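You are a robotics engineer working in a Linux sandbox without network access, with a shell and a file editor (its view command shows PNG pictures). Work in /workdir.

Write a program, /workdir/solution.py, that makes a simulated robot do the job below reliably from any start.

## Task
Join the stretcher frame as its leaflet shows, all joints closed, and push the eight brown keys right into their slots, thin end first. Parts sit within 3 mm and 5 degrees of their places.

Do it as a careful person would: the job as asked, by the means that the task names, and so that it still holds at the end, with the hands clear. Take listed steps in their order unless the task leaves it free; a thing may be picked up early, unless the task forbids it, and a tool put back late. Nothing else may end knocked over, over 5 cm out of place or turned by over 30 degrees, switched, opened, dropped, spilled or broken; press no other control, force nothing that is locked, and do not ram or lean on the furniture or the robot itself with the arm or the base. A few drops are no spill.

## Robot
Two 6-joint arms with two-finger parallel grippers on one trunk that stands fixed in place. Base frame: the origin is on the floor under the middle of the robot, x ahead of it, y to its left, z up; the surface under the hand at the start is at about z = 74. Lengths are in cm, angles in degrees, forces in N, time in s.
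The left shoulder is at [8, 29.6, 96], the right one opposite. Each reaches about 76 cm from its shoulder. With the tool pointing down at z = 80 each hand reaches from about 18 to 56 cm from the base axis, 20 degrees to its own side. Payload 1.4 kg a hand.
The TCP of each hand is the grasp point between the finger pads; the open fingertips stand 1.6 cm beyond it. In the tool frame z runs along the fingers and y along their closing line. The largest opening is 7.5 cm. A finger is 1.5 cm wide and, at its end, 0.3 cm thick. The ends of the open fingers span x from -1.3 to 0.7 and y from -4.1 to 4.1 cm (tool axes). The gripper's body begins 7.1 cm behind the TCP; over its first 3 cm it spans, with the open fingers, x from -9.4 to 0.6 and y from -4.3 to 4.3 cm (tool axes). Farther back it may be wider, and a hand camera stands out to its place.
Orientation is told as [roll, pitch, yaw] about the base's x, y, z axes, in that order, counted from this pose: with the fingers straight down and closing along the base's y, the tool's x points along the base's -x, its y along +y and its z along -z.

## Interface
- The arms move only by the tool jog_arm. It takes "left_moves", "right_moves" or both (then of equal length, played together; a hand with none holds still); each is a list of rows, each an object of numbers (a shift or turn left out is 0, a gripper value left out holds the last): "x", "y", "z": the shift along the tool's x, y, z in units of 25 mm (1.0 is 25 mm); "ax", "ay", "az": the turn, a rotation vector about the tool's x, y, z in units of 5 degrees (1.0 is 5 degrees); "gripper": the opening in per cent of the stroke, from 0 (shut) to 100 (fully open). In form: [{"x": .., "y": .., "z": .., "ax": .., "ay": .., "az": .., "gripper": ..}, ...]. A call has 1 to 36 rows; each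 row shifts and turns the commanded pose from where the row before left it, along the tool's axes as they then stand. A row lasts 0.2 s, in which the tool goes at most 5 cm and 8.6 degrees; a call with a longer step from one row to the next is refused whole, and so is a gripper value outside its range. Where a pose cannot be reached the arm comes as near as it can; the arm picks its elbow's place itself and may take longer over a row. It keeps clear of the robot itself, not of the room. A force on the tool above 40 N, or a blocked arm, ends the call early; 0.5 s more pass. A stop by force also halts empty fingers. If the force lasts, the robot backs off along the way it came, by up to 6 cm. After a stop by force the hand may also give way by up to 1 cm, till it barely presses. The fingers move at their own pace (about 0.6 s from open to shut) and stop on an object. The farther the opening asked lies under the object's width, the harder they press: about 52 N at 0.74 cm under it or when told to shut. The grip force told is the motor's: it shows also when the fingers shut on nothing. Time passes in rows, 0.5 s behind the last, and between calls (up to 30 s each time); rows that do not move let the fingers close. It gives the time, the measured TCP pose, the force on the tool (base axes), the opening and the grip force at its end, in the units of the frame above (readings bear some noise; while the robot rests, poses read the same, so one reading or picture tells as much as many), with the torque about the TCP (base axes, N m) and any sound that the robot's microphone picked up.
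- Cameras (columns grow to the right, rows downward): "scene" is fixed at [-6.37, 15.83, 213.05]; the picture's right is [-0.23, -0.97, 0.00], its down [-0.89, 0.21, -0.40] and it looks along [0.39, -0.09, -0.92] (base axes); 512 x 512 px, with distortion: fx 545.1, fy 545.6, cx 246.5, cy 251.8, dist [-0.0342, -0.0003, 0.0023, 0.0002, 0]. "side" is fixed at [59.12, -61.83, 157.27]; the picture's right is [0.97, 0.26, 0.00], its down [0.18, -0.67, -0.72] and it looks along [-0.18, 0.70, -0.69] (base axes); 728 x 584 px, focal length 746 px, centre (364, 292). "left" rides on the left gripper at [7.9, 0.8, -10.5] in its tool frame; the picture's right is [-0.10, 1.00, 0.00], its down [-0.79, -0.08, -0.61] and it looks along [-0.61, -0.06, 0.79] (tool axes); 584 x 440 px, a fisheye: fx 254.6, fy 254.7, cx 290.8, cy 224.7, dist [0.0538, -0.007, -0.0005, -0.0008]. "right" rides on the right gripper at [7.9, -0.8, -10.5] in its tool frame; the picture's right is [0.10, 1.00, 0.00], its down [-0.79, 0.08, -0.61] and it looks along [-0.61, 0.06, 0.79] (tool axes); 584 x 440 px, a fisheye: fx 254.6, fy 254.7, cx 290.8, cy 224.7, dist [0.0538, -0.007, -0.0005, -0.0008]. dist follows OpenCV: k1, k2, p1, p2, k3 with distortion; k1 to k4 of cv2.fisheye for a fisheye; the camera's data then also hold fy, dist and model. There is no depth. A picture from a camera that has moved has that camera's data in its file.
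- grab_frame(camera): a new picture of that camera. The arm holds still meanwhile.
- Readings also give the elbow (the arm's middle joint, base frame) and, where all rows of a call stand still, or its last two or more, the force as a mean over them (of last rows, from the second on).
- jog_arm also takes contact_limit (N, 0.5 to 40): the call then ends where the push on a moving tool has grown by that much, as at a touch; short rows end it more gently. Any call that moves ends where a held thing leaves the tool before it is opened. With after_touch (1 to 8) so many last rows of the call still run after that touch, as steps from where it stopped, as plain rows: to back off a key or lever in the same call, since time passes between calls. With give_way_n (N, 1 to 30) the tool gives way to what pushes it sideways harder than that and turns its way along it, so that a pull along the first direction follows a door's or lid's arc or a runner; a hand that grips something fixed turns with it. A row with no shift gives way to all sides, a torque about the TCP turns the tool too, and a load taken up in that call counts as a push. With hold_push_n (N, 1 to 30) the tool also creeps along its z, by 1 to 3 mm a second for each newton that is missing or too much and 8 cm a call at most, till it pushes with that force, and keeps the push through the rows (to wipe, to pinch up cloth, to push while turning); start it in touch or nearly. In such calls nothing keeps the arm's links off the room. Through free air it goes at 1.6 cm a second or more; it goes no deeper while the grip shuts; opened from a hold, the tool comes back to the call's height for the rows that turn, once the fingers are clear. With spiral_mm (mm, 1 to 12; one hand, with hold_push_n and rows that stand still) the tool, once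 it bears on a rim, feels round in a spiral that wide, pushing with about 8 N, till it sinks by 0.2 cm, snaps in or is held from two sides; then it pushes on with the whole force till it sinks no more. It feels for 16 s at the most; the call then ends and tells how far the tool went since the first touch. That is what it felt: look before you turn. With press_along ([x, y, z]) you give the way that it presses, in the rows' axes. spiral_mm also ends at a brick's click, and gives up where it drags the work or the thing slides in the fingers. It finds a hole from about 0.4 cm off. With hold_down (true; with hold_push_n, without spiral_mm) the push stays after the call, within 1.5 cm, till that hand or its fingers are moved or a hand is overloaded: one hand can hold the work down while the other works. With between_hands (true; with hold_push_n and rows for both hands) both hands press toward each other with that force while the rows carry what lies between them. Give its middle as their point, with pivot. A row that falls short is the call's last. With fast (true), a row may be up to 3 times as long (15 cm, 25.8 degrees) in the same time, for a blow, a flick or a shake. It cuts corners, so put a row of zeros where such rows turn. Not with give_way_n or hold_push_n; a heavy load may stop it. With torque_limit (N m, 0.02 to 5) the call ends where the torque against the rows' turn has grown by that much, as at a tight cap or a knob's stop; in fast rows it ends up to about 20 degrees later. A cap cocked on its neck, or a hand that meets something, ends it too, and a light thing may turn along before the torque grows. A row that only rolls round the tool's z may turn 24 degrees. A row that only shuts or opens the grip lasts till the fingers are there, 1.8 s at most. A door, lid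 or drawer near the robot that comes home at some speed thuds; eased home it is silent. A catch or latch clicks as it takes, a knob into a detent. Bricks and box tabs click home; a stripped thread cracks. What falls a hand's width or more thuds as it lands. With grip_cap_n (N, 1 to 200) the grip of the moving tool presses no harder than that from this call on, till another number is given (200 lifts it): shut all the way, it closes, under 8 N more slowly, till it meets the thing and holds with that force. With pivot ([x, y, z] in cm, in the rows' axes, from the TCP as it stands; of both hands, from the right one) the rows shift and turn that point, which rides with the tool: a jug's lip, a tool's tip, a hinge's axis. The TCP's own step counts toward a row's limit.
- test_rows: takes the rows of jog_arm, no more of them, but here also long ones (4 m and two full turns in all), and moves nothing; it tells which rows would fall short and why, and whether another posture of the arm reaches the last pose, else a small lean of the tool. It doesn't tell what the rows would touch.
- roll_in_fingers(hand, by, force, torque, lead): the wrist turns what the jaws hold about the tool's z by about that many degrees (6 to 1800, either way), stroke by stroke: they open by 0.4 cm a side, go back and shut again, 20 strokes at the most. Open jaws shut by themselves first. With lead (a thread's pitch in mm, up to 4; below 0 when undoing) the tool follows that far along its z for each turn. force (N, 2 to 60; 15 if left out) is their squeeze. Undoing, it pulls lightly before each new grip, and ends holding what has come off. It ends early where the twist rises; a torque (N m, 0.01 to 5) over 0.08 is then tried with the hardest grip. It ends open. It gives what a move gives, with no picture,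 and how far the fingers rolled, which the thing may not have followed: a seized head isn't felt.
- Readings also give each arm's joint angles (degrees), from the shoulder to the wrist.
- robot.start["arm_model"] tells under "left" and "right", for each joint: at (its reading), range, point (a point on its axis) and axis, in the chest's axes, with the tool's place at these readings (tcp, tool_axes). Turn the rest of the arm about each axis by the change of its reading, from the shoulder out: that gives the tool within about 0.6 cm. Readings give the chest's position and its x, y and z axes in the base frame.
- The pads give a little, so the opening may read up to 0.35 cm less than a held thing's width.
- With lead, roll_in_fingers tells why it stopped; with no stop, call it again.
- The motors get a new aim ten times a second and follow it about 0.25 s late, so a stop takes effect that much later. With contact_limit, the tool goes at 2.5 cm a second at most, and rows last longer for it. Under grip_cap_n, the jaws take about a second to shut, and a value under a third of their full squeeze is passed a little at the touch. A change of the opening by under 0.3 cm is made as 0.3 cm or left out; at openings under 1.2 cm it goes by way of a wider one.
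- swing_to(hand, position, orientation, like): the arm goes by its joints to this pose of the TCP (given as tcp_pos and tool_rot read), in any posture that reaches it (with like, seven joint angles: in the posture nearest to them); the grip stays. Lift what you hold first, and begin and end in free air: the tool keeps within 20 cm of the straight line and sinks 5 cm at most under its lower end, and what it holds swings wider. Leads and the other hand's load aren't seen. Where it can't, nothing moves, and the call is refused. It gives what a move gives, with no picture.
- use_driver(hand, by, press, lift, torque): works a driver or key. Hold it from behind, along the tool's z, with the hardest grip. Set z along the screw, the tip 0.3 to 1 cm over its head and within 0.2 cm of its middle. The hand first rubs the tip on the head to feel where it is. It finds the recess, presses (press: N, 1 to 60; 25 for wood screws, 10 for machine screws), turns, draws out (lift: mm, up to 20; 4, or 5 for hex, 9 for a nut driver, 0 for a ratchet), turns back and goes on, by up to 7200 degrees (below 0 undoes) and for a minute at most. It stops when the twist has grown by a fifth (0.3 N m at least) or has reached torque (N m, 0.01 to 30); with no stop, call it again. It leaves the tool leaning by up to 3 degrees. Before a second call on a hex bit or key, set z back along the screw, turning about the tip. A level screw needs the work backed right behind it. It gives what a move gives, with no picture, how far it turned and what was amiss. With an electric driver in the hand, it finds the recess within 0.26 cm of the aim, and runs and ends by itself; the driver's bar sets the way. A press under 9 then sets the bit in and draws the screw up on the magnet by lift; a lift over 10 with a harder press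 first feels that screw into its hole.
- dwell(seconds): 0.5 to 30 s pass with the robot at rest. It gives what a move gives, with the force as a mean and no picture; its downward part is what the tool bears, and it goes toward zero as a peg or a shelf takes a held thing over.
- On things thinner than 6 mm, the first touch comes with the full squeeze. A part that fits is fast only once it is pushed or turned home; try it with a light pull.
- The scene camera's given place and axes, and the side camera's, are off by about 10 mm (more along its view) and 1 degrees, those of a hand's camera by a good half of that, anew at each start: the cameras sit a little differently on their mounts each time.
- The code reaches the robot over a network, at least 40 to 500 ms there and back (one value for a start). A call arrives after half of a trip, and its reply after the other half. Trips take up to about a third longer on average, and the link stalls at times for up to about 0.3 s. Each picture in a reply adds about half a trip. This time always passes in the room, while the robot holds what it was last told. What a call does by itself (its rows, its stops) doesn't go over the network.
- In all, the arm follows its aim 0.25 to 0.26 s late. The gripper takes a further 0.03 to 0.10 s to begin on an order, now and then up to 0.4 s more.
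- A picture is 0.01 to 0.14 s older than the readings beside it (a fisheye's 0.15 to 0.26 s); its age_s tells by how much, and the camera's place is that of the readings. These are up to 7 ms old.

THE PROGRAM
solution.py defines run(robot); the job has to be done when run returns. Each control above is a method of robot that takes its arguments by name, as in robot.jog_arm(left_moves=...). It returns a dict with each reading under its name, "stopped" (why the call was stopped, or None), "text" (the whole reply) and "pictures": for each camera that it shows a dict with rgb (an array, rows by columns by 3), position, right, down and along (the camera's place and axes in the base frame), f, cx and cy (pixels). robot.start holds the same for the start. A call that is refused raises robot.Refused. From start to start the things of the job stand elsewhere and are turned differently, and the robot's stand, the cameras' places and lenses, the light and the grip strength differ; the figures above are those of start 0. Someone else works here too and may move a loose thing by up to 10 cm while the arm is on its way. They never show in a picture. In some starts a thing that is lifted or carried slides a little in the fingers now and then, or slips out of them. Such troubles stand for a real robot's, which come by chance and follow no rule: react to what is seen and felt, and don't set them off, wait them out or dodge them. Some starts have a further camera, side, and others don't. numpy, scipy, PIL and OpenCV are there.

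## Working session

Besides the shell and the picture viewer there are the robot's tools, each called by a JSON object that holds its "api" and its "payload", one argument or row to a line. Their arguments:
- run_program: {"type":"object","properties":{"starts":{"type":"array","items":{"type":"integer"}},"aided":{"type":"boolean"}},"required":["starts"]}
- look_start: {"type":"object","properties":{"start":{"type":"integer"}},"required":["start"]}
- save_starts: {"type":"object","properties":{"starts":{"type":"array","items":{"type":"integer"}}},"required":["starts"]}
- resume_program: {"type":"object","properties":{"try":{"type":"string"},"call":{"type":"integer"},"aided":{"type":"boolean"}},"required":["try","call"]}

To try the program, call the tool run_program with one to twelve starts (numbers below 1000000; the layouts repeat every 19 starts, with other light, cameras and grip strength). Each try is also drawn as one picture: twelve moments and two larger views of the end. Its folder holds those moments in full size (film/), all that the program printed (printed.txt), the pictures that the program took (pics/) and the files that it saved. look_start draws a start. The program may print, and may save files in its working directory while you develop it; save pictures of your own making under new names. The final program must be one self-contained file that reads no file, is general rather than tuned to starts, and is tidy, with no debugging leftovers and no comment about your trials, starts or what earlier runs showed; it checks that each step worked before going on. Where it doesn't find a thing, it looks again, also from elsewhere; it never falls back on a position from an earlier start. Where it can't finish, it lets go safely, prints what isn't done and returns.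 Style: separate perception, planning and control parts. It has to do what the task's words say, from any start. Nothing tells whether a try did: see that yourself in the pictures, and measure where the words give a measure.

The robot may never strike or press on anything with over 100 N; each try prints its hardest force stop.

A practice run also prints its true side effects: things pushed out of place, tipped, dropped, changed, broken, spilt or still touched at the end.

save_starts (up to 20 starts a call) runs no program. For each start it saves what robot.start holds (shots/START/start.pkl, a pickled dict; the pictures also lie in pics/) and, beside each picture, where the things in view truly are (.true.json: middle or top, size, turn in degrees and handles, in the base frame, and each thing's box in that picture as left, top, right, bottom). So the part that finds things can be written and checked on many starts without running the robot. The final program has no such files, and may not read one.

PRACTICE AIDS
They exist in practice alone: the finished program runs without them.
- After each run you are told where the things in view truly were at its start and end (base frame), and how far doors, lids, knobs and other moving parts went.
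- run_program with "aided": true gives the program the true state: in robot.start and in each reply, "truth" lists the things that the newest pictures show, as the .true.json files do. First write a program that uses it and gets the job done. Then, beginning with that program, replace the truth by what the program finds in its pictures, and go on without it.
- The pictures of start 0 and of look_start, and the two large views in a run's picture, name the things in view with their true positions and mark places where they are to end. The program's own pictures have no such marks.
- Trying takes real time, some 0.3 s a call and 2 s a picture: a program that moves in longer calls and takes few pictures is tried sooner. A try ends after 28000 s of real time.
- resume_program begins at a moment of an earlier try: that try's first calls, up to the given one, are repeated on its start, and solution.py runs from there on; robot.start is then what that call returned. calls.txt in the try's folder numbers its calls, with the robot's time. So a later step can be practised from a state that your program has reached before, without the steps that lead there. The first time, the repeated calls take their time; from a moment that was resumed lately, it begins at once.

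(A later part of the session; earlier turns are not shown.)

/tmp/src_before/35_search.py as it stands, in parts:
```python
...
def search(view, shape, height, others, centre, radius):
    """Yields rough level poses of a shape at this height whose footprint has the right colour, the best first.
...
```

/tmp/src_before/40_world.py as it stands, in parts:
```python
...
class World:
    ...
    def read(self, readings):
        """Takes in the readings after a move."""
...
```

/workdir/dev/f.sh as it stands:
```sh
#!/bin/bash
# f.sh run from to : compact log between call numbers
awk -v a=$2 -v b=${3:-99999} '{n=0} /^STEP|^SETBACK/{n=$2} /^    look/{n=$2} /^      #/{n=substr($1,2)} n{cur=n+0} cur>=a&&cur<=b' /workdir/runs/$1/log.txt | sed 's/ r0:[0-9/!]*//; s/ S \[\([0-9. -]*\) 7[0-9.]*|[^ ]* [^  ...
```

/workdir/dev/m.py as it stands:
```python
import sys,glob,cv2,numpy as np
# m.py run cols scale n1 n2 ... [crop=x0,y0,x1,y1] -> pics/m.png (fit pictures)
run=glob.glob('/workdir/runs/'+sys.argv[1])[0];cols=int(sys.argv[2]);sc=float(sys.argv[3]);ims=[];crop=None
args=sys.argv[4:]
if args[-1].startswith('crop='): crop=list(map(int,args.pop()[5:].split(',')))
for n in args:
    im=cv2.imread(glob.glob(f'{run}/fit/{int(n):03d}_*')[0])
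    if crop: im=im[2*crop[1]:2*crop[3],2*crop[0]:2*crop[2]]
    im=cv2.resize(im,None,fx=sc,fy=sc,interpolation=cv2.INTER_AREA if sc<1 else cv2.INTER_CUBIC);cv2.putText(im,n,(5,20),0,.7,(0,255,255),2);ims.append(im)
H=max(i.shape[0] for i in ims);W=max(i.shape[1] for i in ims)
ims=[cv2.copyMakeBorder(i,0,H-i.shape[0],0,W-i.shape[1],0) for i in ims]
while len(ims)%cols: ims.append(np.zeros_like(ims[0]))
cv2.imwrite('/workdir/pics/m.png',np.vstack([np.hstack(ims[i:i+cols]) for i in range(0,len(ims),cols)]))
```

View /workdir/pics/m.png

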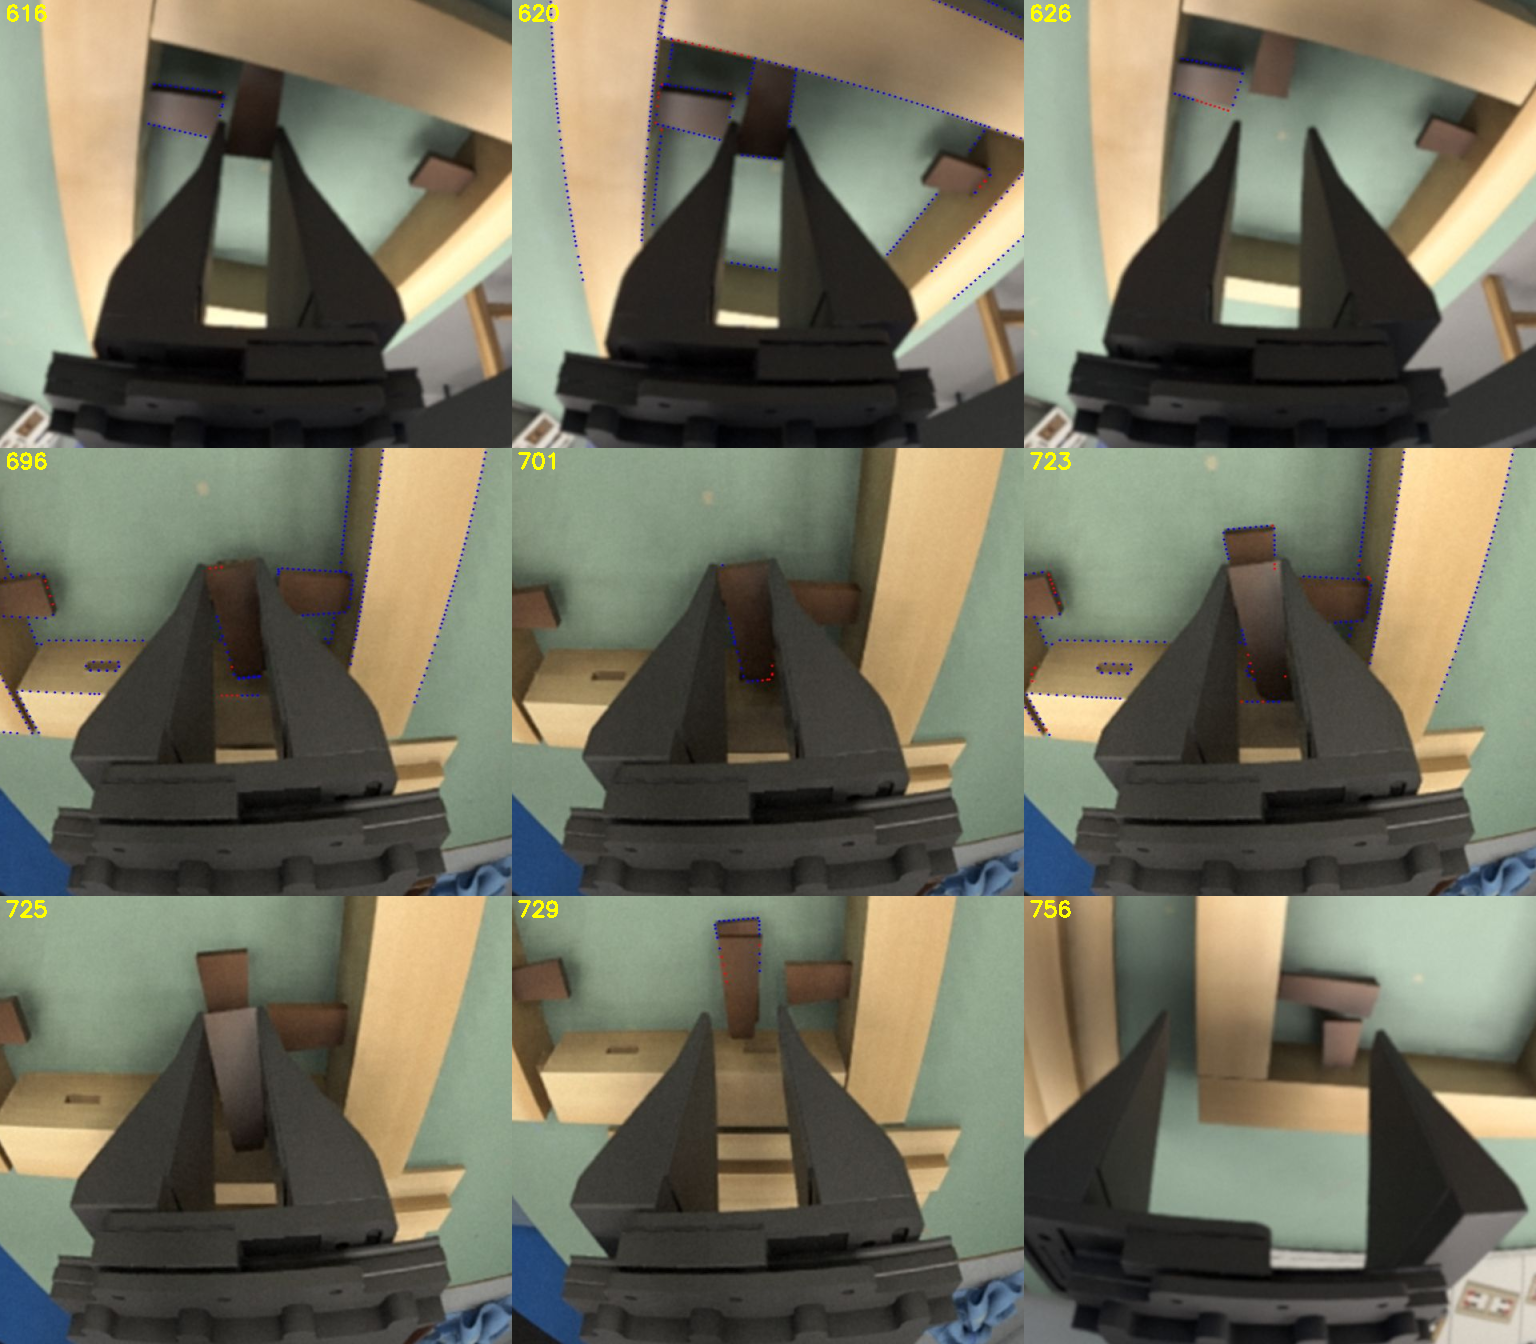

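```bash
cd /workdir && cat dev/ks.py; python3 dev/ks.py 032 | cut -c1-220
```

```text
import sys,re,glob,collections
import numpy as np
rows=[]
for pre in sys.argv[1:]:
  for d in sorted(glob.glob(f'/workdir/runs/{pre}*')):
    L=open(d+'/log.txt').read().split('\n');hold='';st=None
    for i,l in enumerate(L):
        if l.startswith('  take k'): hold=re.search(r'(left|right) hold\(at\S+ (flip\d) (p\S+)',l).groups()
        if l.startswith('  enter'): slot=re.search(r'slot\((\w)\d+,(\S+)\)',l).groups();att=0
        if l.startswith('  aim'): st='aim';att+=1
        if l.startswith('  advance') and st=='aim': st='adv'
        m=re.search(r' tip \[(.*?)\]',l)
        if m:
            t=np.array(m.group(1).split(),float)
            if st=='aim': pre_t=t
            if st=='adv':
                g=re.search(r'grip \[(.*?)\|(.*?)\]',l).group(2);k=re.search(r'held \w+ \[.*?\|(.*?)\]',l).group(1).split()
                rows.append((d.split('/')[-1],hold,slot,att,t[0]>.22,pre_t,t,k));st=None
c=collections.defaultdict(lambda:[0,0])
for r in rows:
    if r[3]==1: c[r[1][1],'short' if r[2][0]=='s' else 'long',r[2][1] if r[2][0]=='s' else ''][int(r[4])]+=1
for k in sorted(c): print(k,'fail/ok',c[k])
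for r in rows:
    if not r[4] or r[3]>1: print(r[0],*r[1],*r[2],r[3],'OK' if r[4] else '--',r[5],r[6],'roll/pitch',*r[7][:2])
('flip0', 'long', '') fail/ok [3, 21]
('flip0', 'short', '-3.2') fail/ok [2, 1]
('flip0', 'short', '3.2') fail/ok [1, 5]
('flip1', 'long', '') fail/ok [1, 24]
('flip1', 'short', '-3.2') fail/ok [4, 18]
('flip1', 'short', '3.2') fail/ok [4, 17]
032_start0 left flip1 p0 s 3.2 1 -- [-0.34 -0.03 -0.08] [-0.05 -0.03 -0.12] roll/pitch 0.2 0.5
032_start0 left flip1 p0 s 3.2 2 -- [-0.4  -0.01 -0.14] [-0.04 -0.2  -0.23] roll/pitch 0.1 0.9
032_start0 left flip1 p0 s 3.2 3 -- [-0.37  0.28  0.5 ] [-0.02 -0.18  0.17] roll/pitch -0.2 -0.1
032_start0 left flip1 p0 s 3.2 4 -- [-0.26 -0.1   0.11] [-0.12 -0.34 -0.05] roll/pitch 0.0 0.7
032_start11 left flip0 p7 S -13.2 1 -- [-0.47  0.18 -0.17] [ 0.05 -0.23  0.46] roll/pitch 0.0 -0.6
032_start11 left flip0 p7 S -13.2 2 OK [-0.18 -0.16 -0.11] [ 0.63 -0.15 -0.  ] roll/pitch 0.2 -2.7
032_start11 left flip1 p0 s 3.2 1 -- [-0.39  0.08 -0.01] [-0.15 -0.3  -0.23] roll/pitch -0.3 1.6
032_start11 left flip1 p0 s 3.2 2 OK [-0.41 -0.16 -0.33] [ 0.56 -0.01 -0.12] roll/pitch 0.0 0.8
032_start11 left flip1 p0 s -3.2 1 -- [-0.19  0.09  0.03] [-0.15  0.01 -0.02] roll/pitch -0.5 0.7
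032_start11 left flip1 p0 s -3.2 2 OK [-0.26  0.22 -0.22] [ 0.61  0.09 -0.17] roll/pitch -0.2 0.0
032_start13 right flip0 p7 S -13.2 1 -- [-0.22 -0.01  0.02] [0.06 0.01 0.32] roll/pitch -0.2 -1.1
032_start13 right flip0 p7 S -13.2 2 OK [-0.12  0.07 -0.02] [ 0.66 -0.12  0.04] roll/pitch -0.2 -1.0
032_start13 right flip1 p7 s -3.2 1 -- [-0.46 -0.01  0.07] [-0.06  0.04 -0.11] roll/pitch 0.1 0.6
032_start13 right flip1 p7 s -3.2 2 OK [-0.34  0.04 -0.26] [ 0.67 -0.03 -0.22] roll/pitch -0.6 -1.4
032_start13 right flip1 p7 s -3.2 3 -- [-0.31 -0.18  0.21] [-0.15 -0.06  0.21] roll/pitch -0.2 -0.0
032_start13 right flip1 p7 s -3.2 4 OK [-0.41  0.16 -0.02] [ 0.46  0.02 -0.1 ] roll/pitch -0.5 0.2
032_start16 right flip1 p0 L 13.2 1 -- [-0.14  0.05 -0.07] [ 0.1  -0.04 -0.07] roll/pitch 0.0 1.3
032_start16 right flip1 p0 L 13.2 2 -- [-0.23 -0.   -0.33] [ 0.09  0.   -0.16] roll/pitch 0.1 2.8
032_start16 right flip1 p0 L 13.2 3 -- [-0.2   0.18  0.19] [0.17 0.22 0.44] roll/pitch 0.1 1.5
032_start2 right flip0 p7 S -13.2 1 -- [-0.3  -0.09 -0.04] [0.14 0.12 0.33] roll/pitch 0.1 -1.9
032_start2 right flip0 p7 S -13.2 2 OK [-0.44 -0.1  -0.34] [ 0.62  0.01 -0.08] roll/pitch 0.3 -1.4
032_start3 right flip1 p-7 s 3.2 1 -- [ 0.02 -0.3  -0.3 ] [-0.07  0.2   0.02] roll/pitch 0.4 1.8
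032_start3 right flip1 p-7 s 3.2 2 -- [-0.3  -0.28 -0.24] [-0.19 -0.03 -0.47] roll/pitch 0.3 3.3
032_start3 right flip1 p-7 s 3.2 3 OK [-0.2  -0.09  0.03] [0.49 0.18 0.35] roll/pitch -0.1 2.5
032_start3 left flip0 p0 s 3.2 1 -- [-0.38 -0.16 -0.1 ] [ 0.1 -0.   0.5] roll/pitch -0.6 -2.0
032_start3 left flip0 p0 s 3.2 2 OK [-0.34 -0.23 -0.27] [ 0.26 -0.14  0.18] roll/pitch -1.3 -8.7
032_start3 left flip0 p0 s 3.2 3 OK [-0.46 -0.04  0.35] [0.62 0.27 0.51] roll/pitch -1.2 -10.0
032_start3 left flip0 p7 s -3.2 1 -- [-0.33  0.18 -0.1 ] [-3.24 -0.15 -0.28] roll/pitch -0.1 3.4
032_start3 left flip0 p7 s -3.2 1 -- [-0.39 -0.04 -0.06] [-0.14  0.18 -0.34] roll/pitch 1.9 3.8
032_start3 left flip0 p7 s -3.2 2 OK [-0.27  0.14 -0.19] [ 0.78 -0.04 -0.25] roll/pitch 1.6 3.1
032_start5 left flip1 p0 s -3.2 1 -- [-0.37  0.08 -0.14] [-0.02  0.04 -0.1 ] roll/pitch -0.0 -0.3
032_start5 left flip1 p0 s -3.2 2 OK [-0.3   0.2  -0.21] [ 0.63  0.08 -0.14] roll/pitch 0.1 0.3
032_start9 left flip1 p0 s 3.2 1 -- [-0.35 -0.17  0.08] [-0.01  0.06 -0.28] roll/pitch 0.2 0.4
032_start9 left flip1 p0 s 3.2 2 -- [-0.47 -0.23 -0.28] [-0.   -0.07 -0.34] roll/pitch 0.6 1.2
032_start9 left flip1 p0 s 3.2 3 -- [-0.44  0.05  0.19] [ 0.   -0.01  0.23] roll/pitch 0.6 1.4
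032_start9 left flip1 p0 s 3.2 4 -- [-0.45 -0.36 -0.05] [ 0.04 -0.1  -0.16] roll/pitch 0.6 1.3
032_start9 left flip1 p0 s -3.2 1 -- [-0.22 -0.06  0.12] [-0.06  0.03 -0.06] roll/pitch -0.6 0.2
032_start9 left flip1 p0 s -3.2 2 -- [-0.45  0.1  -0.18] [-0.07  0.16 -0.41] roll/pitch -0.7 0.8
032_start9 left flip1 p0 s -3.2 3 -- [-0.3   0.05  0.21] [-0.08 -0.08  0.25] roll/pitch -1.0 1.6
032_start9 left flip1 p0 s -3.2 4 -- [-0.35  0.32 -0.04] [-0.09  0.3  -0.09] roll/pitch -0.9 3.2
```

```bash
cd /workdir && cat src/45_eyes.py
```

```text
# ======================================================================================
# Perception: the bench's free area, and keeping every part in sight
# ======================================================================================

CELL = 0.25
MAP_X, MAP_Y = np.arange(5, 100, CELL), np.arange(-70, 80, CELL)
SURE_HEIGHT, TALLEST = 79.5, 93.0       # an unknown thing is taken to reach the first, and may reach the second
KEY_HEIGHTS = KEY_THICK / 2 + np.array([TABLE_Z + RACK_TOP, TABLE_Z, BAR_TOP, TABLE_Z + RACK_PLATE])


def cells_of(points):
    """Index of the map's cells under points."""
    return tuple(np.clip(((points[..., k] - axis[0]) / CELL + 0.5).astype(np.int32), 0, len(axis) - 1)
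                 for k, axis in enumerate((MAP_X, MAP_Y)))


class Terrain:
    """Where the bench is bare, and how high the things that aren't the job's may reach, from a scene picture."""

    def __init__(self, view, things):
        bare = (view.colours.bench > 0.5) | (cv2.dilate(silhouette(view, things), disc(3)) > 0)
        bare = cv2.morphologyEx(bare.astype(np.uint8), cv2.MORPH_CLOSE, disc(3))
        bare = cv2.morphologyEx(bare, cv2.MORPH_OPEN, disc(3)) * view.usable
        self.top = np.full((len(MAP_X), len(MAP_Y)), TALLEST, np.float32)
        for z in (90, 87, 84, 82, SURE_HEIGHT, TABLE_Z):
            self.top[overhead(view, bare, MAP_X, MAP_Y, z) > 0.5] = z
        green = overhead(view, view.colours.bench, MAP_X, MAP_Y, TABLE_Z) > 0.5
        green = cv2.morphologyEx(green.astype(np.uint8), cv2.MORPH_OPEN, disc(2))
        columns = green.sum(0) * CELL > 15
        ys, starts = MAP_Y[columns], MAP_X[green.argmax(0)[columns]]
        lines = lattice(np.arange(10, 45, 0.2), np.linspace(-0.06, 0.06, 25))
        votes = np.exp(-((lines[:, :1] + lines[:, 1:] * ys - starts) / 0.3) ** 2).sum(1)
        front, slope = lines[votes.argmax()]
        inward = MAP_X[:, None] - front - slope * MAP_Y
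        self.bench = (self.top == TABLE_Z) & (inward > 0) & (MAP_Y > ys.min()) & (MAP_Y < ys.max())
        self.top[inward < 1.5] = TABLE_Z


class Eyes:
    """Takes pictures, keeps the world up to date with them and finds parts that are not where they were."""

    def __init__(self, robot):
        self.robot, self.world = robot, World(robot.start)
        self.terrain = None

    def look(self, camera):
        world = self.world
        view = world.view_of(camera, self.robot.grab_frame(camera=camera)["pictures"][camera])
        misfits = world.observe(view, world.things)
        found = [thing for thing in misfits if self.follow(view, thing)]
        found += self.find_lost(view)
        if found:
            world.observe(view, found, wary=False)
        self.tell_apart(view)
        return view

    def survey(self):
        """Looks at the whole bench from the fixed camera."""
        view = self.look("scene")
        if self.terrain is None or not any(thing.lost for thing in self.world.all):
            self.terrain = Terrain(view, self.world.things)

    def follow(self, view, thing):
        """Tries for a thing that doesn't fit its place whether it lies close by; it is lost if it is plainly gone."""
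        if thing.holder:
            return self.follow_load(view, thing)
        if thing.shown < 15 or not (view.hand or absent(view, thing)):
            return False
        shapes = [thing.shape.kind, ROLLED[thing.shape.kind]] if thing.tumbled else [thing.shape]
        body = best_fit(view, shapes, thing.pose, [body for body in view.bodies if body is not thing])
        if view.hand and body.share > 0.7 and body.matched >= 15:
            self.world.unsettle(thing)
            if not thing.host:
                thing.shape, thing.pose = body.shape, body.pose
            return True
        if thing.shape is not RACK and absent(view, thing) and self.may_be_gone(thing):
            self.world.lose(thing)
            self.world.update(view)
        return False

    @staticmethod
    def may_be_gone(thing):
        """Whether a thing can leave its place by itself; a key that is home can't."""
        return not thing.host or abs(thing.grip[1, 3]) > BAR_WIDTH / 2 + 0.4

    def follow_load(self, view, thing):
        """Finds a part that has slid or tipped in the fingers."""
        tool, others = thing.holder.tool, [body for body in view.bodies if body is not thing]
        tip = 15 if thing.shape is KEY else 5
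        slips = lattice([0], [0], (0, 0.5) if thing.shape is KEY else (0, 0.7, 1.4, 2.1), [0], (0, tip, -tip), [0])
        bodies = [snapped(view, thing.shape, tool @ nudged(pose(), slip) @ thing.grip, others,
                          (0.8, 0.03, 0.4, 0.3, tip / 2, 0.3)) for slip in slips]
        body = max(bodies, key=lambda body: body.merit + 0.2 * (body is bodies[0]))
        if body.share > 0.7:
            thing.grip = inverse(tool) @ body.pose
            self.world.carry()
        self.world.unsettle(thing)
        return True

    def find_lost(self, view):
        """Searches a picture for the lost things: near their last place, or all over the bench."""
        found = []
        for group in ([self.world.rack], self.world.longs, self.world.pieces, self.world.keys):
            lost = [thing for thing in group if thing.lost]
            if not lost:
                continue
            if group is self.world.keys and not self.world.rack.lost and all(key.pose is None for key in lost):
                centre, radius = self.world.rack.pose[:3, 3], 12
            elif view.hand:
                centre, radius = apply(view.pose, (0, 0, view.pose[2, 3] - TABLE_Z)), 22
            else:
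                centre, radius = np.array([52.0, 8.0]), 50
            for body in sorted(self.sightings(view, lost, centre, radius), key=lambda b: -b.merit):
                if lost and self.may_lie(body.shape, body.pose):
                    thing = min(lost, key=lambda t: 0 if t.pose is None else norm(t.pose[:2, 3] - body.pose[:2, 3]))
                    self.adopt(view, thing, body)
                    found.append(thing)
                    lost.remove(thing)
        return found

    def sightings(self, view, lost, centre, radius):
        """Yields the bodies like the lost things that a picture shows beside those that are accounted for."""
        shape = lost[0].shape.kind
        shapes = [SHORT, BRACE] if shape in (SHORT, BRACE) else [shape]
        shapes += [ROLLED[thing.shape.kind] for thing in lost if thing.tumbled]
        for height in KEY_HEIGHTS if shape is KEY else [rest_height(shape)]:
            for rough in itertools.islice(search(view, shapes[0], height, view.bodies, centre, radius), 14):
                if not self.may_lie(shape, rough):
                    continue
                body = max((best_fit(view, shapes, rough @ flat(0, 0, 0, end), view.bodies)
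                            for end in ((0, 180) if shape is KEY else (0,))), key=lambda body: body.merit)
                if body.merit > (0.5 if view.hand else 0.25 if shape is RACK else 0.4) and body.matched >= 8:
                    yield body

    def may_lie(self, shape, where):
        """Whether there is room for a thing at this pose and, for a key, something for it to lie on."""
        spine = apply(where, lattice(np.linspace(-0.7, 0.7, 9) * shape.half[0], [0], [0]))
        support = TABLE_Z
        for other in self.world.things:
            local = np.abs(apply(inverse(other.pose), spine))
            over = (local[:, :2] < other.shape.half[:2]).all(1) & (other.holder is None)
            if over.any() and (shape is not KEY or other.shape is KEY):
                return False
            if over[4]:
                on_rail = abs(local[4, 1] - RAIL_AT) < RAIL_WIDTH / 2
                support = TABLE_Z + (RACK_TOP if on_rail else RACK_PLATE) if other.shape is RACK else BAR_TOP
        if shape is not KEY:
            return True
        ring = cells_of(apply(where, lattice((-2.5, 0, 2.5), (-2, 2), [0])))
        if support == TABLE_Z and (self.terrain is None or self.terrain.bench[ring].mean() < 0.8):
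            return False
        return abs(where[2, 3] - KEY_THICK / 2 - support) < 0.1

    def adopt(self, view, thing, body):
        """Takes a body that was found in a picture for a lost thing."""
        where = body.pose
        if thing.pose is not None and thing.shape is not KEY and where[:3, 0] @ thing.pose[:3, 0] < 0:
            where = where @ flat(0, 0, 0, 180)
        rough = 3.0 if thing.pose is None else 1.5
        fallen = thing.shape is KEY and thing.pose is not None and where[2, 3] > TABLE_Z + KEY_THICK
        askew = (0.3, 4, 4) if fallen else (0.003, 0.02, 0.02)
        if thing.pose is None:
            thing.shape = body.shape
        elif thing.tumbled:
            thing.shape = thing.shape.kind if body.shape is body.shape.kind else ROLLED[thing.shape.kind]
            where = level(where, rest_height(thing.shape))
        self.world.put(thing, where, (rough, rough, *askew, 6))
        thing.facing = min(thing.facing, 1.0)
        self.world.update(view)

    def tell_apart(self, view):
        """Gathers evidence on which bar is stamped, which piece is the brace and where the holes face."""
        world = self.world
        seen = [thing for thing in view.seen if not (thing.holder or thing.lost or thing.tumbled)]
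        for bar in set(seen) & set(world.longs):
            bar.stamp = max(bar.stamp, stamp_cue(view, bar))
        if not self.brace_known() and all(piece.shape is piece.shape.kind for piece in world.pieces):
            for piece in set(seen) & set(world.pieces):
                others = [body for body in view.bodies if body is not piece]
                brace, short = (snapped(view, shape, piece.pose, others) for shape in (BRACE, SHORT))
                piece.narrow += (brace.merit - short.merit) * min(short.shown / 100, 1)
            for piece in world.pieces:
                shape = BRACE if piece is max(world.pieces, key=lambda p: p.narrow) else SHORT
                if shape is not piece.shape and not piece.lost:
                    world.loosen([piece], (0.3, 0.3, 0, 0, 0, 1))
                piece.shape = shape
        for bar in seen:
            if view.hand and bar.shape in (LONG, SHORT):
                bar.facing = min(bar.facing + hole_cue(view, bar), 8.0)
                if bar.facing < 0 and not any(key.host is bar for key in world.keys):
                    bar.pose, bar.facing = bar.pose @ flat(0, 0, 0, 180), -bar.facing

    def brace_known(self):
        second, first = sorted(piece.narrow for piece in self.world.pieces)[1:]
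        return first - second > 0.8

    def stamp_known(self):
        other, stamped = sorted(bar.stamp for bar in self.world.longs)
        return stamped > 0.025 and stamped > 2 * other
```

```bash
cd /workdir && cat > dev/kb.py <<'E'
import sys,re,glob,collections
import numpy as np
rows=[]
for pre in sys.argv[1:]:
  for d in sorted(glob.glob(f'/workdir/runs/{pre}*')):
    L=open(d+'/log.txt').read().split('\n');hold='';st=None;cur=[]
    for i,l in enumerate(L):
        if l.startswith('  take k'): hold=re.search(r'(left|right) hold\(at\S+ (flip\d) (p\S+)',l).groups()
        if l.startswith('  enter'): slot=re.search(r'slot\((\w)\d+,(\S+)\)',l).groups();att=0
        if l.startswith('  aim'): st='aim';att+=1
        if l.startswith('  advance'): st='adv' if st=='aim' else 'more'
        m=re.search(r' tip \[(.*?)\]',l)
        if m and st in('adv','more'):
            t=np.array(m.group(1).split(),float)
            k=np.array(re.search(r'held \w+ \[(.*?)\|(.*?)\]',l).group(1).split(),float)
            T=re.search(r' T\[(.*?)\]',l);tz=float(T.group(1).split(',')[2]) if T else np.nan
            c=np.sign(float(slot[1])) if slot[0]=='s' else 0
            rows.append((d.split('/')[-1],hold[1],'short' if c else 'long',st,t[0],t[1]*(c or 1),t[2],k[2]-tz));st='x'
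g=collections.defaultdict(list)
for r in rows: g[r[1],r[2],'in' if .35<r[4]<1.2 else 'deep' if r[4]>=1.2 else 'fail'].append(r[4:])
for k in sorted(g):
    a=np.array(g[k]);print(k,len(a),'mean',a.mean(0).round(2),'sd',a.std(0).round(2),'aside pct',np.percentile(a[:,1],(5,95)).round(2),'above pct',np.percentile(a[:,2],(5,95)).round(2))
E
python3 dev/kb.py 031 032
```

```text
('flip0', 'long', 'deep') 45 mean [ 1.61 -0.    0.08  0.06] sd [0.13 0.07 0.08 0.06] aside pct [-0.11  0.13] above pct [-0.07  0.21]
('flip0', 'long', 'fail') 6 mean [ 0.15 -0.06  0.36  0.01] sd [0.13 0.12 0.11 0.11] aside pct [-0.22  0.09] above pct [0.25 0.53]
('flip0', 'long', 'in') 42 mean [ 0.61 -0.01  0.12  0.08] sd [0.08 0.08 0.07 0.06] aside pct [-0.14  0.14] above pct [0.   0.22]
('flip0', 'short', 'deep') 37 mean [1.64 0.23 0.08 0.06] sd [0.12 0.06 0.12 0.21] aside pct [0.14 0.32] above pct [-0.06  0.2 ]
('flip0', 'short', 'fail') 13 mean [-0.31  0.06  0.06  0.04] sd [0.86 0.11 0.33 0.23] aside pct [-0.16  0.18] above pct [-0.38  0.51]
('flip0', 'short', 'in') 36 mean [0.61 0.1  0.1  0.07] sd [0.08 0.11 0.13 0.21] aside pct [-0.08  0.26] above pct [-0.06  0.31]
('flip1', 'long', 'deep') 47 mean [ 1.66  0.01  0.03 -0.01] sd [0.13 0.07 0.08 0.08] aside pct [-0.12  0.11] above pct [-0.09  0.16]
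('flip1', 'long', 'fail') 3 mean [0.12 0.06 0.07 0.19] sd [0.04 0.11 0.26 0.05] aside pct [-0.04  0.2 ] above pct [-0.15  0.39]
('flip1', 'long', 'in') 46 mean [0.72 0.01 0.07 0.02] sd [0.11 0.08 0.08 0.07] aside pct [-0.13  0.13] above pct [-0.08  0.21]
('flip1', 'short', 'deep') 51 mean [ 1.67  0.18  0.03 -0.  ] sd [0.09 0.05 0.11 0.09] aside pct [0.1  0.25] above pct [-0.2   0.18]
('flip1', 'short', 'fail') 25 mean [-0.05 -0.03 -0.08 -0.07] sd [0.06 0.15 0.24 0.12] aside pct [-0.3   0.19] above pct [-0.45  0.28]
('flip1', 'short', 'in') 58 mean [ 0.65  0.04  0.06 -0.01] sd [0.12 0.11 0.15 0.1 ] aside pct [-0.08  0.24] above pct [-0.18  0.26]
```

```bash
cd /workdir && W=200 dev/f.sh 032_start9 760 812 | cut -c1-200
```

```text
#760 l n=27 [40.33,-4.06,78.42] r=[0.4,3.4,61.5] F=[0.9,-0.3,-0.4] w=3.18
look 761 left 0.2s L2:63/66 s3:36/36 
#762 l n=4 [40.45,-4.2,76.89] r=[0.5,3.4,61.5] F=[0.0,-0.2,-0.5] w=3.18
look 763 left 0.2s L2:66/68 s3:21/24 
#764 l n=1 [40.39,-4.27,76.69] r=[0.6,3.3,61.5] F=[-1.5,1.5,0.3] w=3.18
#765 l n=1 [40.47,-4.26,76.74] r=[0.5,3.4,61.5] F=[-2.1,1.5,0.5] w=3.18
look 766 left 0.2s L2:66/68 s3:23/24 
#767 l n=3 [40.38,-4.33,75.9] r=[0.4,3.4,61.6] F=[-0.3,0.8,1.5] w=3.18
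#768 l n=1 [40.46,-4.23,75.85] r=[0.5,3.4,61.7] F=[-0.3,1.1,2.0] w=3.18
#769 l n=6 [40.5,-4.31,75.86] r=[0.5,3.4,61.7] F=[1.8,-0.8,4.2] w=1.69
#770 l n=4 [40.34,-4.29,77.1] r=[0.4,3.4,61.6] F=[1.7,-0.3,0.2] w=1.69
look 771 left 0.2s L2:59/61 s3:21/24 k10:54/54
held k10 [38.83 -4.65 75.43|0.3 -0.9 -120.6] grip [2.07 0.01 1.53|-180.0 0.6 0.6] T[39.4,-5.9,75.4] 149.0
#772 l n=32 [40.76,36.26,79.95] r=[-0.4,-2.9,-80.0] F=[-0.5,0.8,-0.3] w=1.69
look 773 left 0.5s S1:166/181 L2:181/187 b4:28/28 s5:164/164 k10:54/54
held k10 [39.75 39.42 78.88|0.0 0.0 97.7] grip [2.10 0.01 1.48|-180.0 0.8 0.6] T[40.6,38.1,78.8] 7.0 tip [-1.14  0.11  3.17] open 0.60
enter left slot(s5,3.2)
#774 l n=7 [40.81,36.22,76.91] r=[-0.3,-2.9,-80.5] F=[-1.0,0.8,0.6] w=1.69
#775 l n=6 [40.84,36.27,76.89] r=[-0.3,-2.9,-80.5] F=[-0.1,-0.5,0.7] w=1.73
look 776 left 0.5s S1:170/183 L2:175/177 b4:7/7 s5:160/168 k10:54/54
held k10 [39.86 39.43 75.90|-0.1 -1.2 97.2] grip [2.09 0.01 1.44|-180.0 1.9 0.6] T[40.7,38.1,75.8] 7.0 tip [-1.12 -0.01  0.24] open 0.60
aim left slot(s5,3.2)
#777 l n=11 [40.92,36.97,76.76] r=[-0.2,-2.9,-80.3] F=[-0.6,0.2,0.7] w=1.73
#778 l n=6 [41.01,37.01,76.71] r=[-0.1,-2.9,-80.4] F=[-1.9,0.2,0.1] w=1.73
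look 779 left 0.3s S1:158/168 L2:183/189 b4:7/7 s5:222/229 k6:14/24 k10:43/43
held k10 [40.02 40.20 75.73|-0.2 -1.4 97.3] grip [2.10 0.01 1.42|-179.9 2.2 0.6] T[40.9,38.9,75.6] 7.0 tip [-0.35 -0.17  0.08] open 0.62
#780 l n=2 [40.74,37.13,76.62] r=[-0.4,-2.9,-80.4] F=[1.6,0.4,-0.5] w=1.73
advance left slot(s5,3.2) [-0.01  1.    0.  ] 0.32 6
#781 l n=27 [40.76,37.67,76.48] r=[-0.5,-4.0,-80.3] F=[-1.1,-2.1,0.8] w=1.73
look 782 left 0.3s S1:152/169 L2:172/178 b4:7/7 s5:220/236 k10:37/37
held k10 [39.77 40.80 75.45|0.2 0.4 97.3] grip [2.07 0.02 1.40|-180.0 1.6 0.7] T[40.7,39.3,75.5] 7.0 tip [-0.01  0.06 -0.28] open 0.50
#783 l n=7 [40.89,36.93,76.53] r=[-0.4,-3.3,-80.8] F=[1.5,0.1,0.3] w=1.73
look 784 left 0.3s S1:158/170 L2:183/186 b4:7/7 s5:216/228 k10:44/44
held k10 [39.89 40.27 75.54|0.2 -0.4 97.0] grip [2.09 0.02 1.38|-179.9 1.7 0.7] T[40.8,38.8,75.6] 7.0 tip [-0.5  -0.05 -0.14] open 0.58
aim left slot(s5,3.2)
#785 l n=10 [41.0,37.06,76.51] r=[-0.3,-3.2,-80.6] F=[-0.2,0.1,0.2] w=1.73
#786 l n=6 [41.05,37.05,76.38] r=[-0.4,-3.2,-80.6] F=[-0.1,-0.9,0.0] w=1.73
look 787 left 0.3s S1:160/171 L2:182/190 b4:7/7 s5:221/230 k6:14/25 k10:43/43
held k10 [40.07 40.30 75.41|0.2 -0.6 97.0] grip [2.09 0.02 1.37|-179.9 1.8 0.7] T[40.9,38.8,75.4] 7.0 tip [-0.47 -0.23 -0.28] open 0.59
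#788 l n=2 [40.9,37.27,76.35] r=[-0.5,-3.2,-80.4] F=[0.4,0.3,-0.2] w=1.73
advance left slot(s5,3.2) [-0.  1.  0.] 0.32 6
#789 l n=27 [40.89,37.83,76.45] r=[-0.7,-4.2,-80.3] F=[0.2,-2.7,0.8] w=1.73
look 790 left 0.3s S1:161/168 L2:176/179 b4:8/8 s5:231/235 k10:38/38
held k10 [39.88 40.94 75.42|0.6 1.2 97.7] grip [2.04 -0.00 1.38|-179.8 1.0 0.3] T[40.8,39.4,75.4] 8.0 tip [-0.   -0.07 -0.34] open 0.55
#791 l n=7 [41.12,37.14,76.4] r=[-0.3,-3.3,-80.7] F=[0.9,0.3,-0.2] w=1.73
look 792 left 0.5s S1:168/174 L2:181/187 b4:7/7 s5:235/239 k10:44/44
held k10 [40.10 40.46 75.44|0.3 0.1 97.8] grip [2.06 -0.02 1.38|-179.7 1.2 0.0] T[41.0,39.0,75.5] 8.0 tip [-0.43 -0.26 -0.27] open 0.59
aim left slot(s5,3.2)
#793 l n=9 [40.83,37.18,76.94] r=[-0.4,-3.2,-80.6] F=[0.8,2.0,-0.4] w=1.73
#794 l n=6 [40.82,37.16,76.89] r=[-0.4,-3.2,-80.6] F=[0.0,-0.4,-0.6] w=1.73
look 795 left 0.3s S1:164/175 L2:182/188 b4:7/7 s5:233/236 k10:46/47
held k10 [39.79 40.45 75.89|0.3 -0.2 97.9] grip [2.06 -0.02 1.37|-179.8 1.4 -0.1] T[40.7,38.9,75.9] 8.0 tip [-0.44  0.05  0.19] open 0.61
#796 l n=2 [40.87,37.31,76.94] r=[-0.4,-3.2,-80.5] F=[0.3,-0.8,-1.0] w=1.73
advance left slot(s5,3.2) [0.01 1.   0.  ] 0.32 6
#797 l n=27 [40.88,37.99,77.01] r=[-0.7,-4.3,-80.4] F=[0.2,-2.8,-0.7] w=1.73
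look 798 left 0.3s S1:158/166 L2:176/179 b4:8/8 s5:232/235 k10:40/40
held k10 [39.86 41.08 76.00|0.6 1.4 98.1] grip [2.02 -0.02 1.37|-179.9 1.0 -0.2] T[40.7,39.5,76.1] 8.0 tip [ 0.   -0.01  0.23] open 0.61
#799 l n=8 [41.03,37.14,77.06] r=[-0.5,-3.2,-80.7] F=[-0.6,0.5,-1.2] w=1.73
look 800 left 0.3s S1:162/174 L2:172/178 b4:7/7 s5:218/222 k10:45/49
held k10 [40.01 40.46 76.08|0.2 0.2 98.0] grip [2.03 -0.02 1.37|-180.0 1.1 -0.2] T[40.9,39.0,76.1] 8.0 tip [-0.57 -0.18  0.37] open 0.64
aim left slot(s5,3.2)
#801 l n=10 [41.16,37.4,76.77] r=[-0.3,-3.2,-80.4] F=[-0.3,-0.4,1.5] w=1.73
#802 l n=6 [41.18,37.42,76.64] r=[-0.3,-3.2,-80.4] F=[-0.6,-1.0,-0.3] w=1.73
look 803 left 0.3s S1:163/175 L2:187/192 b4:7/7 s5:234/237 k10:44/44
held k10 [40.20 40.57 75.67|-0.1 0.1 98.1] grip [2.03 -0.02 1.36|179.9 1.2 -0.2] T[41.1,39.0,75.7] 8.0 tip [-0.45 -0.36 -0.05] open 0.64
#804 l n=2 [40.91,37.56,76.61] r=[-0.5,-3.2,-80.3] F=[2.3,-0.3,0.0] w=1.73
advance left slot(s5,3.2) [0.02 1.   0.  ] 0.32 6
#805 l n=27 [40.98,38.16,76.61] r=[-0.7,-4.3,-80.4] F=[0.2,-2.3,-0.8] w=1.73
look 806 left 0.3s S1:157/163 L2:177/181 b4:7/7 s5:230/235 k10:29/29
held k10 [39.96 41.23 75.61|0.6 1.3 98.4] grip [2.01 -0.04 1.35|-179.9 1.1 -0.6] T[40.8,39.6,75.8] 8.0 tip [ 0.04 -0.1  -0.16] open 0.61
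#807 l n=8 [41.16,37.42,76.67] r=[-0.5,-3.2,-80.7] F=[-1.1,-0.2,-1.5] w=1.73
look 808 left 0.3s S1:158/172 L2:189/193 b4:7/7 s5:234/237 k6:13/22 k10:31/31
held k10 [40.12 40.70 75.71|0.3 0.2 98.4] grip [2.00 -0.05 1.36|-179.9 1.0 -0.6] T[41.0,39.2,75.9] 8.0 tip [-0.44 -0.28 -0.01] open 0.62
SETBACK 808 a key does not go in ['<genexpr>','key_up','g','bring','<lambda>','g','enter']
put_down left
#809 l n=4 [41.31,37.58,79.34] r=[-0.4,-3.3,-80.6] F=[0.4,-0.3,-0.8] w=1.73
#810 l n=28 [43.95,35.81,76.45] r=[-1.2,1.3,60.6] F=[1.9,0.7,0.1] w=1.73
look 811 left 0.3s S1:209/209 L2:196/205 b4:176/176 s5:98/103 k10:30/34
held k10 [42.03 35.36 75.39|0.1 -7.9 -120.8] grip [1.92 -0.03 1.13|-179.8 8.6 -0.4] T[42.8,34.0,75.3] 149.0
lay left [41.85 35.20 74.25|0.0 0.0 -120.0]
#812 l n=6 [43.6,35.54,76.75] r=[-1.3,-6.5,61.2] F=[1.9,0.6,-1.2] w=1.73
```

```bash
cd /workdir && python3 dev/m.py 032_start9 3 0.8 773 776 779 782 798 806 crop=130,20,450,300; W=200 dev/f.sh 032_start9 812 960 | grep -v '^#' | grep -E 'tip|STEP|SETB|take|aim|adv|enter|press' | sed 's/grip \[.*T\[/T[/' | cut -c1-150
```

```text
STEP 819 t=1511.7 s3[ 0.16  0.52 -0.46] s5[ 0.23  0.13 -1.99] b4[ 0.17  0.24 -1.92] L2[ 0.51  0.42 -0.69] keys 2.55 2.38 2.37 2.39 2.28 2.41
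take k10[42.02 35.23 74.25|0.0 -0.0 -119.6] left hold(at-2.1 flip1 p0 sk0)
held k10 [39.62 40.03 79.15|0.3 0.5 95.3] T[40.5,38.7,79.2] 5.0 tip [-1.04  0.05  3.41] open 0.70
enter left slot(s5,3.2)
held k10 [39.58 39.90 75.68|0.2 -1.0 95.4] T[40.4,38.6,75.6] 5.0 tip [-1.15  0.1   0.01] open 0.70
aim left slot(s5,3.2)
held k10 [39.79 40.71 75.66|0.2 -1.1 95.6] T[40.7,39.3,75.6] 5.0 tip [-0.34 -0.09 -0.01] open 0.70
advance left slot(s5,3.2) [0.03 1.   0.  ] 0.32 6
held k10 [39.73 41.74 75.79|0.5 -1.3 95.9] T[40.6,40.3,75.7] 6.0 tip [0.68 0.03 0.13] open 0.65
advance left slot(s5,3.2) [-0.1   1.06  0.  ] 0.18 5
held k10 [39.62 42.81 75.71|0.7 -1.3 96.1] T[40.5,41.4,75.7] 6.0 tip [1.74 0.18 0.05] open 0.65
STEP 850 t=1565.2 s3[ 0.17  0.51 -0.4 ] s5[ 0.25  0.13 -1.79] b4[ 0.18  0.23 -1.87] L2[ 0.5   0.49 -0.5 ] keys 2.54 2.38 2.37 2.38 2.28 2.41 1.82
STEP 864 t=1592.4 s3[ 0.15  0.26 -1.45] s5[ 0.24  0.14 -1.73] b4[ 0.16  0.26 -1.72] L2[ 0.47  0.54 -0.21] keys 2.54 2.38 2.37 2.38 2.28 2.40 2.41
take k11[33.87 -22.15 75.87|0.0 -0.0 -84.0] right hold(at-2.1 flip1 p0 sk0)
STEP 887 t=1628.0 s3[ 0.21  0.27 -1.8 ] s5[ 0.23  0.14 -1.7 ] b4[ 0.17  0.25 -1.7 ] L2[ 0.46  0.53 -0.18] keys 2.54 2.38 2.37 2.38 2.28 2.40 2.41
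take k11[33.39 -4.65 74.25|0.0 -0.0 -119.7] left hold(at-2.1 flip1 p0 sk0)
held k11 [45.58 39.48 76.29|-0.4 -0.2 81.5] T[46.4,38.1,76.3] -9.0 tip [-1.34 -0.07  0.59] open 0.60
enter left slot(s5,-3.2)
held k11 [45.49 39.67 75.80|-0.5 -0.6 81.6] T[46.4,38.3,75.8] -9.0 tip [-1.17  0.01  0.11] open 0.63
aim left slot(s5,-3.2)
held k11 [45.68 40.47 75.63|-0.6 -0.8 81.6] T[46.5,39.1,75.6] -9.0 tip [-0.36 -0.14 -0.04] open 0.64
held k11 [45.33 40.58 75.60|-0.3 -0.9 81.6] T[46.2,39.2,75.5] -9.0 tip [-0.26  0.21 -0.07] open 0.65
held k11 [45.60 40.60 75.78|-0.6 -0.9 81.6] T[46.4,39.3,75.7] -9.0 tip [-0.22 -0.06  0.12] open 0.66
advance left slot(s5,-3.2) [0.03 1.   0.  ] 0.32 6
held k11 [45.53 40.92 75.65|-0.6 0.2 81.5] T[46.4,39.5,75.6] -9.0 tip [-0.06  0.03 -0.06] open 0.60
held k11 [45.27 40.49 75.57|-0.4 -0.5 81.3] T[46.1,39.1,75.6] -9.0 tip [-0.45  0.28 -0.11] open 0.64
aim left slot(s5,-3.2)
held k11 [45.45 40.49 75.50|-0.7 -0.7 81.4] T[46.3,39.1,75.5] -9.0 tip [-0.45  0.1  -0.18] open 0.64
advance left slot(s5,-3.2) [0.02 1.   0.  ] 0.32 6
held k11 [45.44 41.15 75.33|-0.7 0.8 81.6] T[46.3,39.7,75.4] -9.0 tip [-0.07  0.16 -0.41] open 0.60
held k11 [45.19 40.55 75.26|-0.5 -0.3 81.8] T[46.0,39.1,75.3] -9.0 tip [-0.63  0.43 -0.44] open 0.62
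aim left slot(s5,-3.2)
held k11 [45.88 40.71 76.15|-0.9 0.2 82.1] T[46.7,39.3,76.3] -9.0 tip [-0.47 -0.26  0.43] open 0.64
held k11 [45.58 40.87 75.93|-0.8 0.2 82.2] T[46.4,39.4,76.0] -8.0 tip [-0.3   0.05  0.21] open 0.66
advance left slot(s5,-3.2) [0. 1. 0.] 0.32 6
held k11 [45.72 41.38 76.03|-1.0 1.6 81.9] T[46.6,39.9,76.1] -9.0 tip [-0.08 -0.08  0.25] open 0.61
held k11 [45.39 40.90 75.84|-0.5 1.5 82.0] T[46.2,39.5,76.0] -9.0 tip [-0.5   0.3   0.07] open 0.65
aim left slot(s5,-3.2)
held k11 [45.61 40.92 75.92|-0.9 1.5 82.1] T[46.5,39.5,76.1] -9.0 tip [-0.47  0.08  0.14] open 0.66
held k11 [45.38 41.04 75.74|-0.8 1.5 82.2] T[46.2,39.6,75.9] -9.0 tip [-0.35  0.32 -0.04] open 0.67
advance left slot(s5,-3.2) [-0.02  1.    0.  ] 0.32 6
held k11 [45.37 41.51 75.76|-0.9 3.2 81.8] T[46.2,40.0,76.0] -9.0 tip [-0.09  0.3  -0.09] open 0.69
held k11 [45.25 41.14 75.78|-0.7 1.9 81.9] T[46.1,39.7,76.0] -9.0 tip [-0.41  0.44 -0.01] open 0.69
SETBACK 950 a key does not go in ['<genexpr>','key_up','g','bring','<lambda>','g','enter']
```

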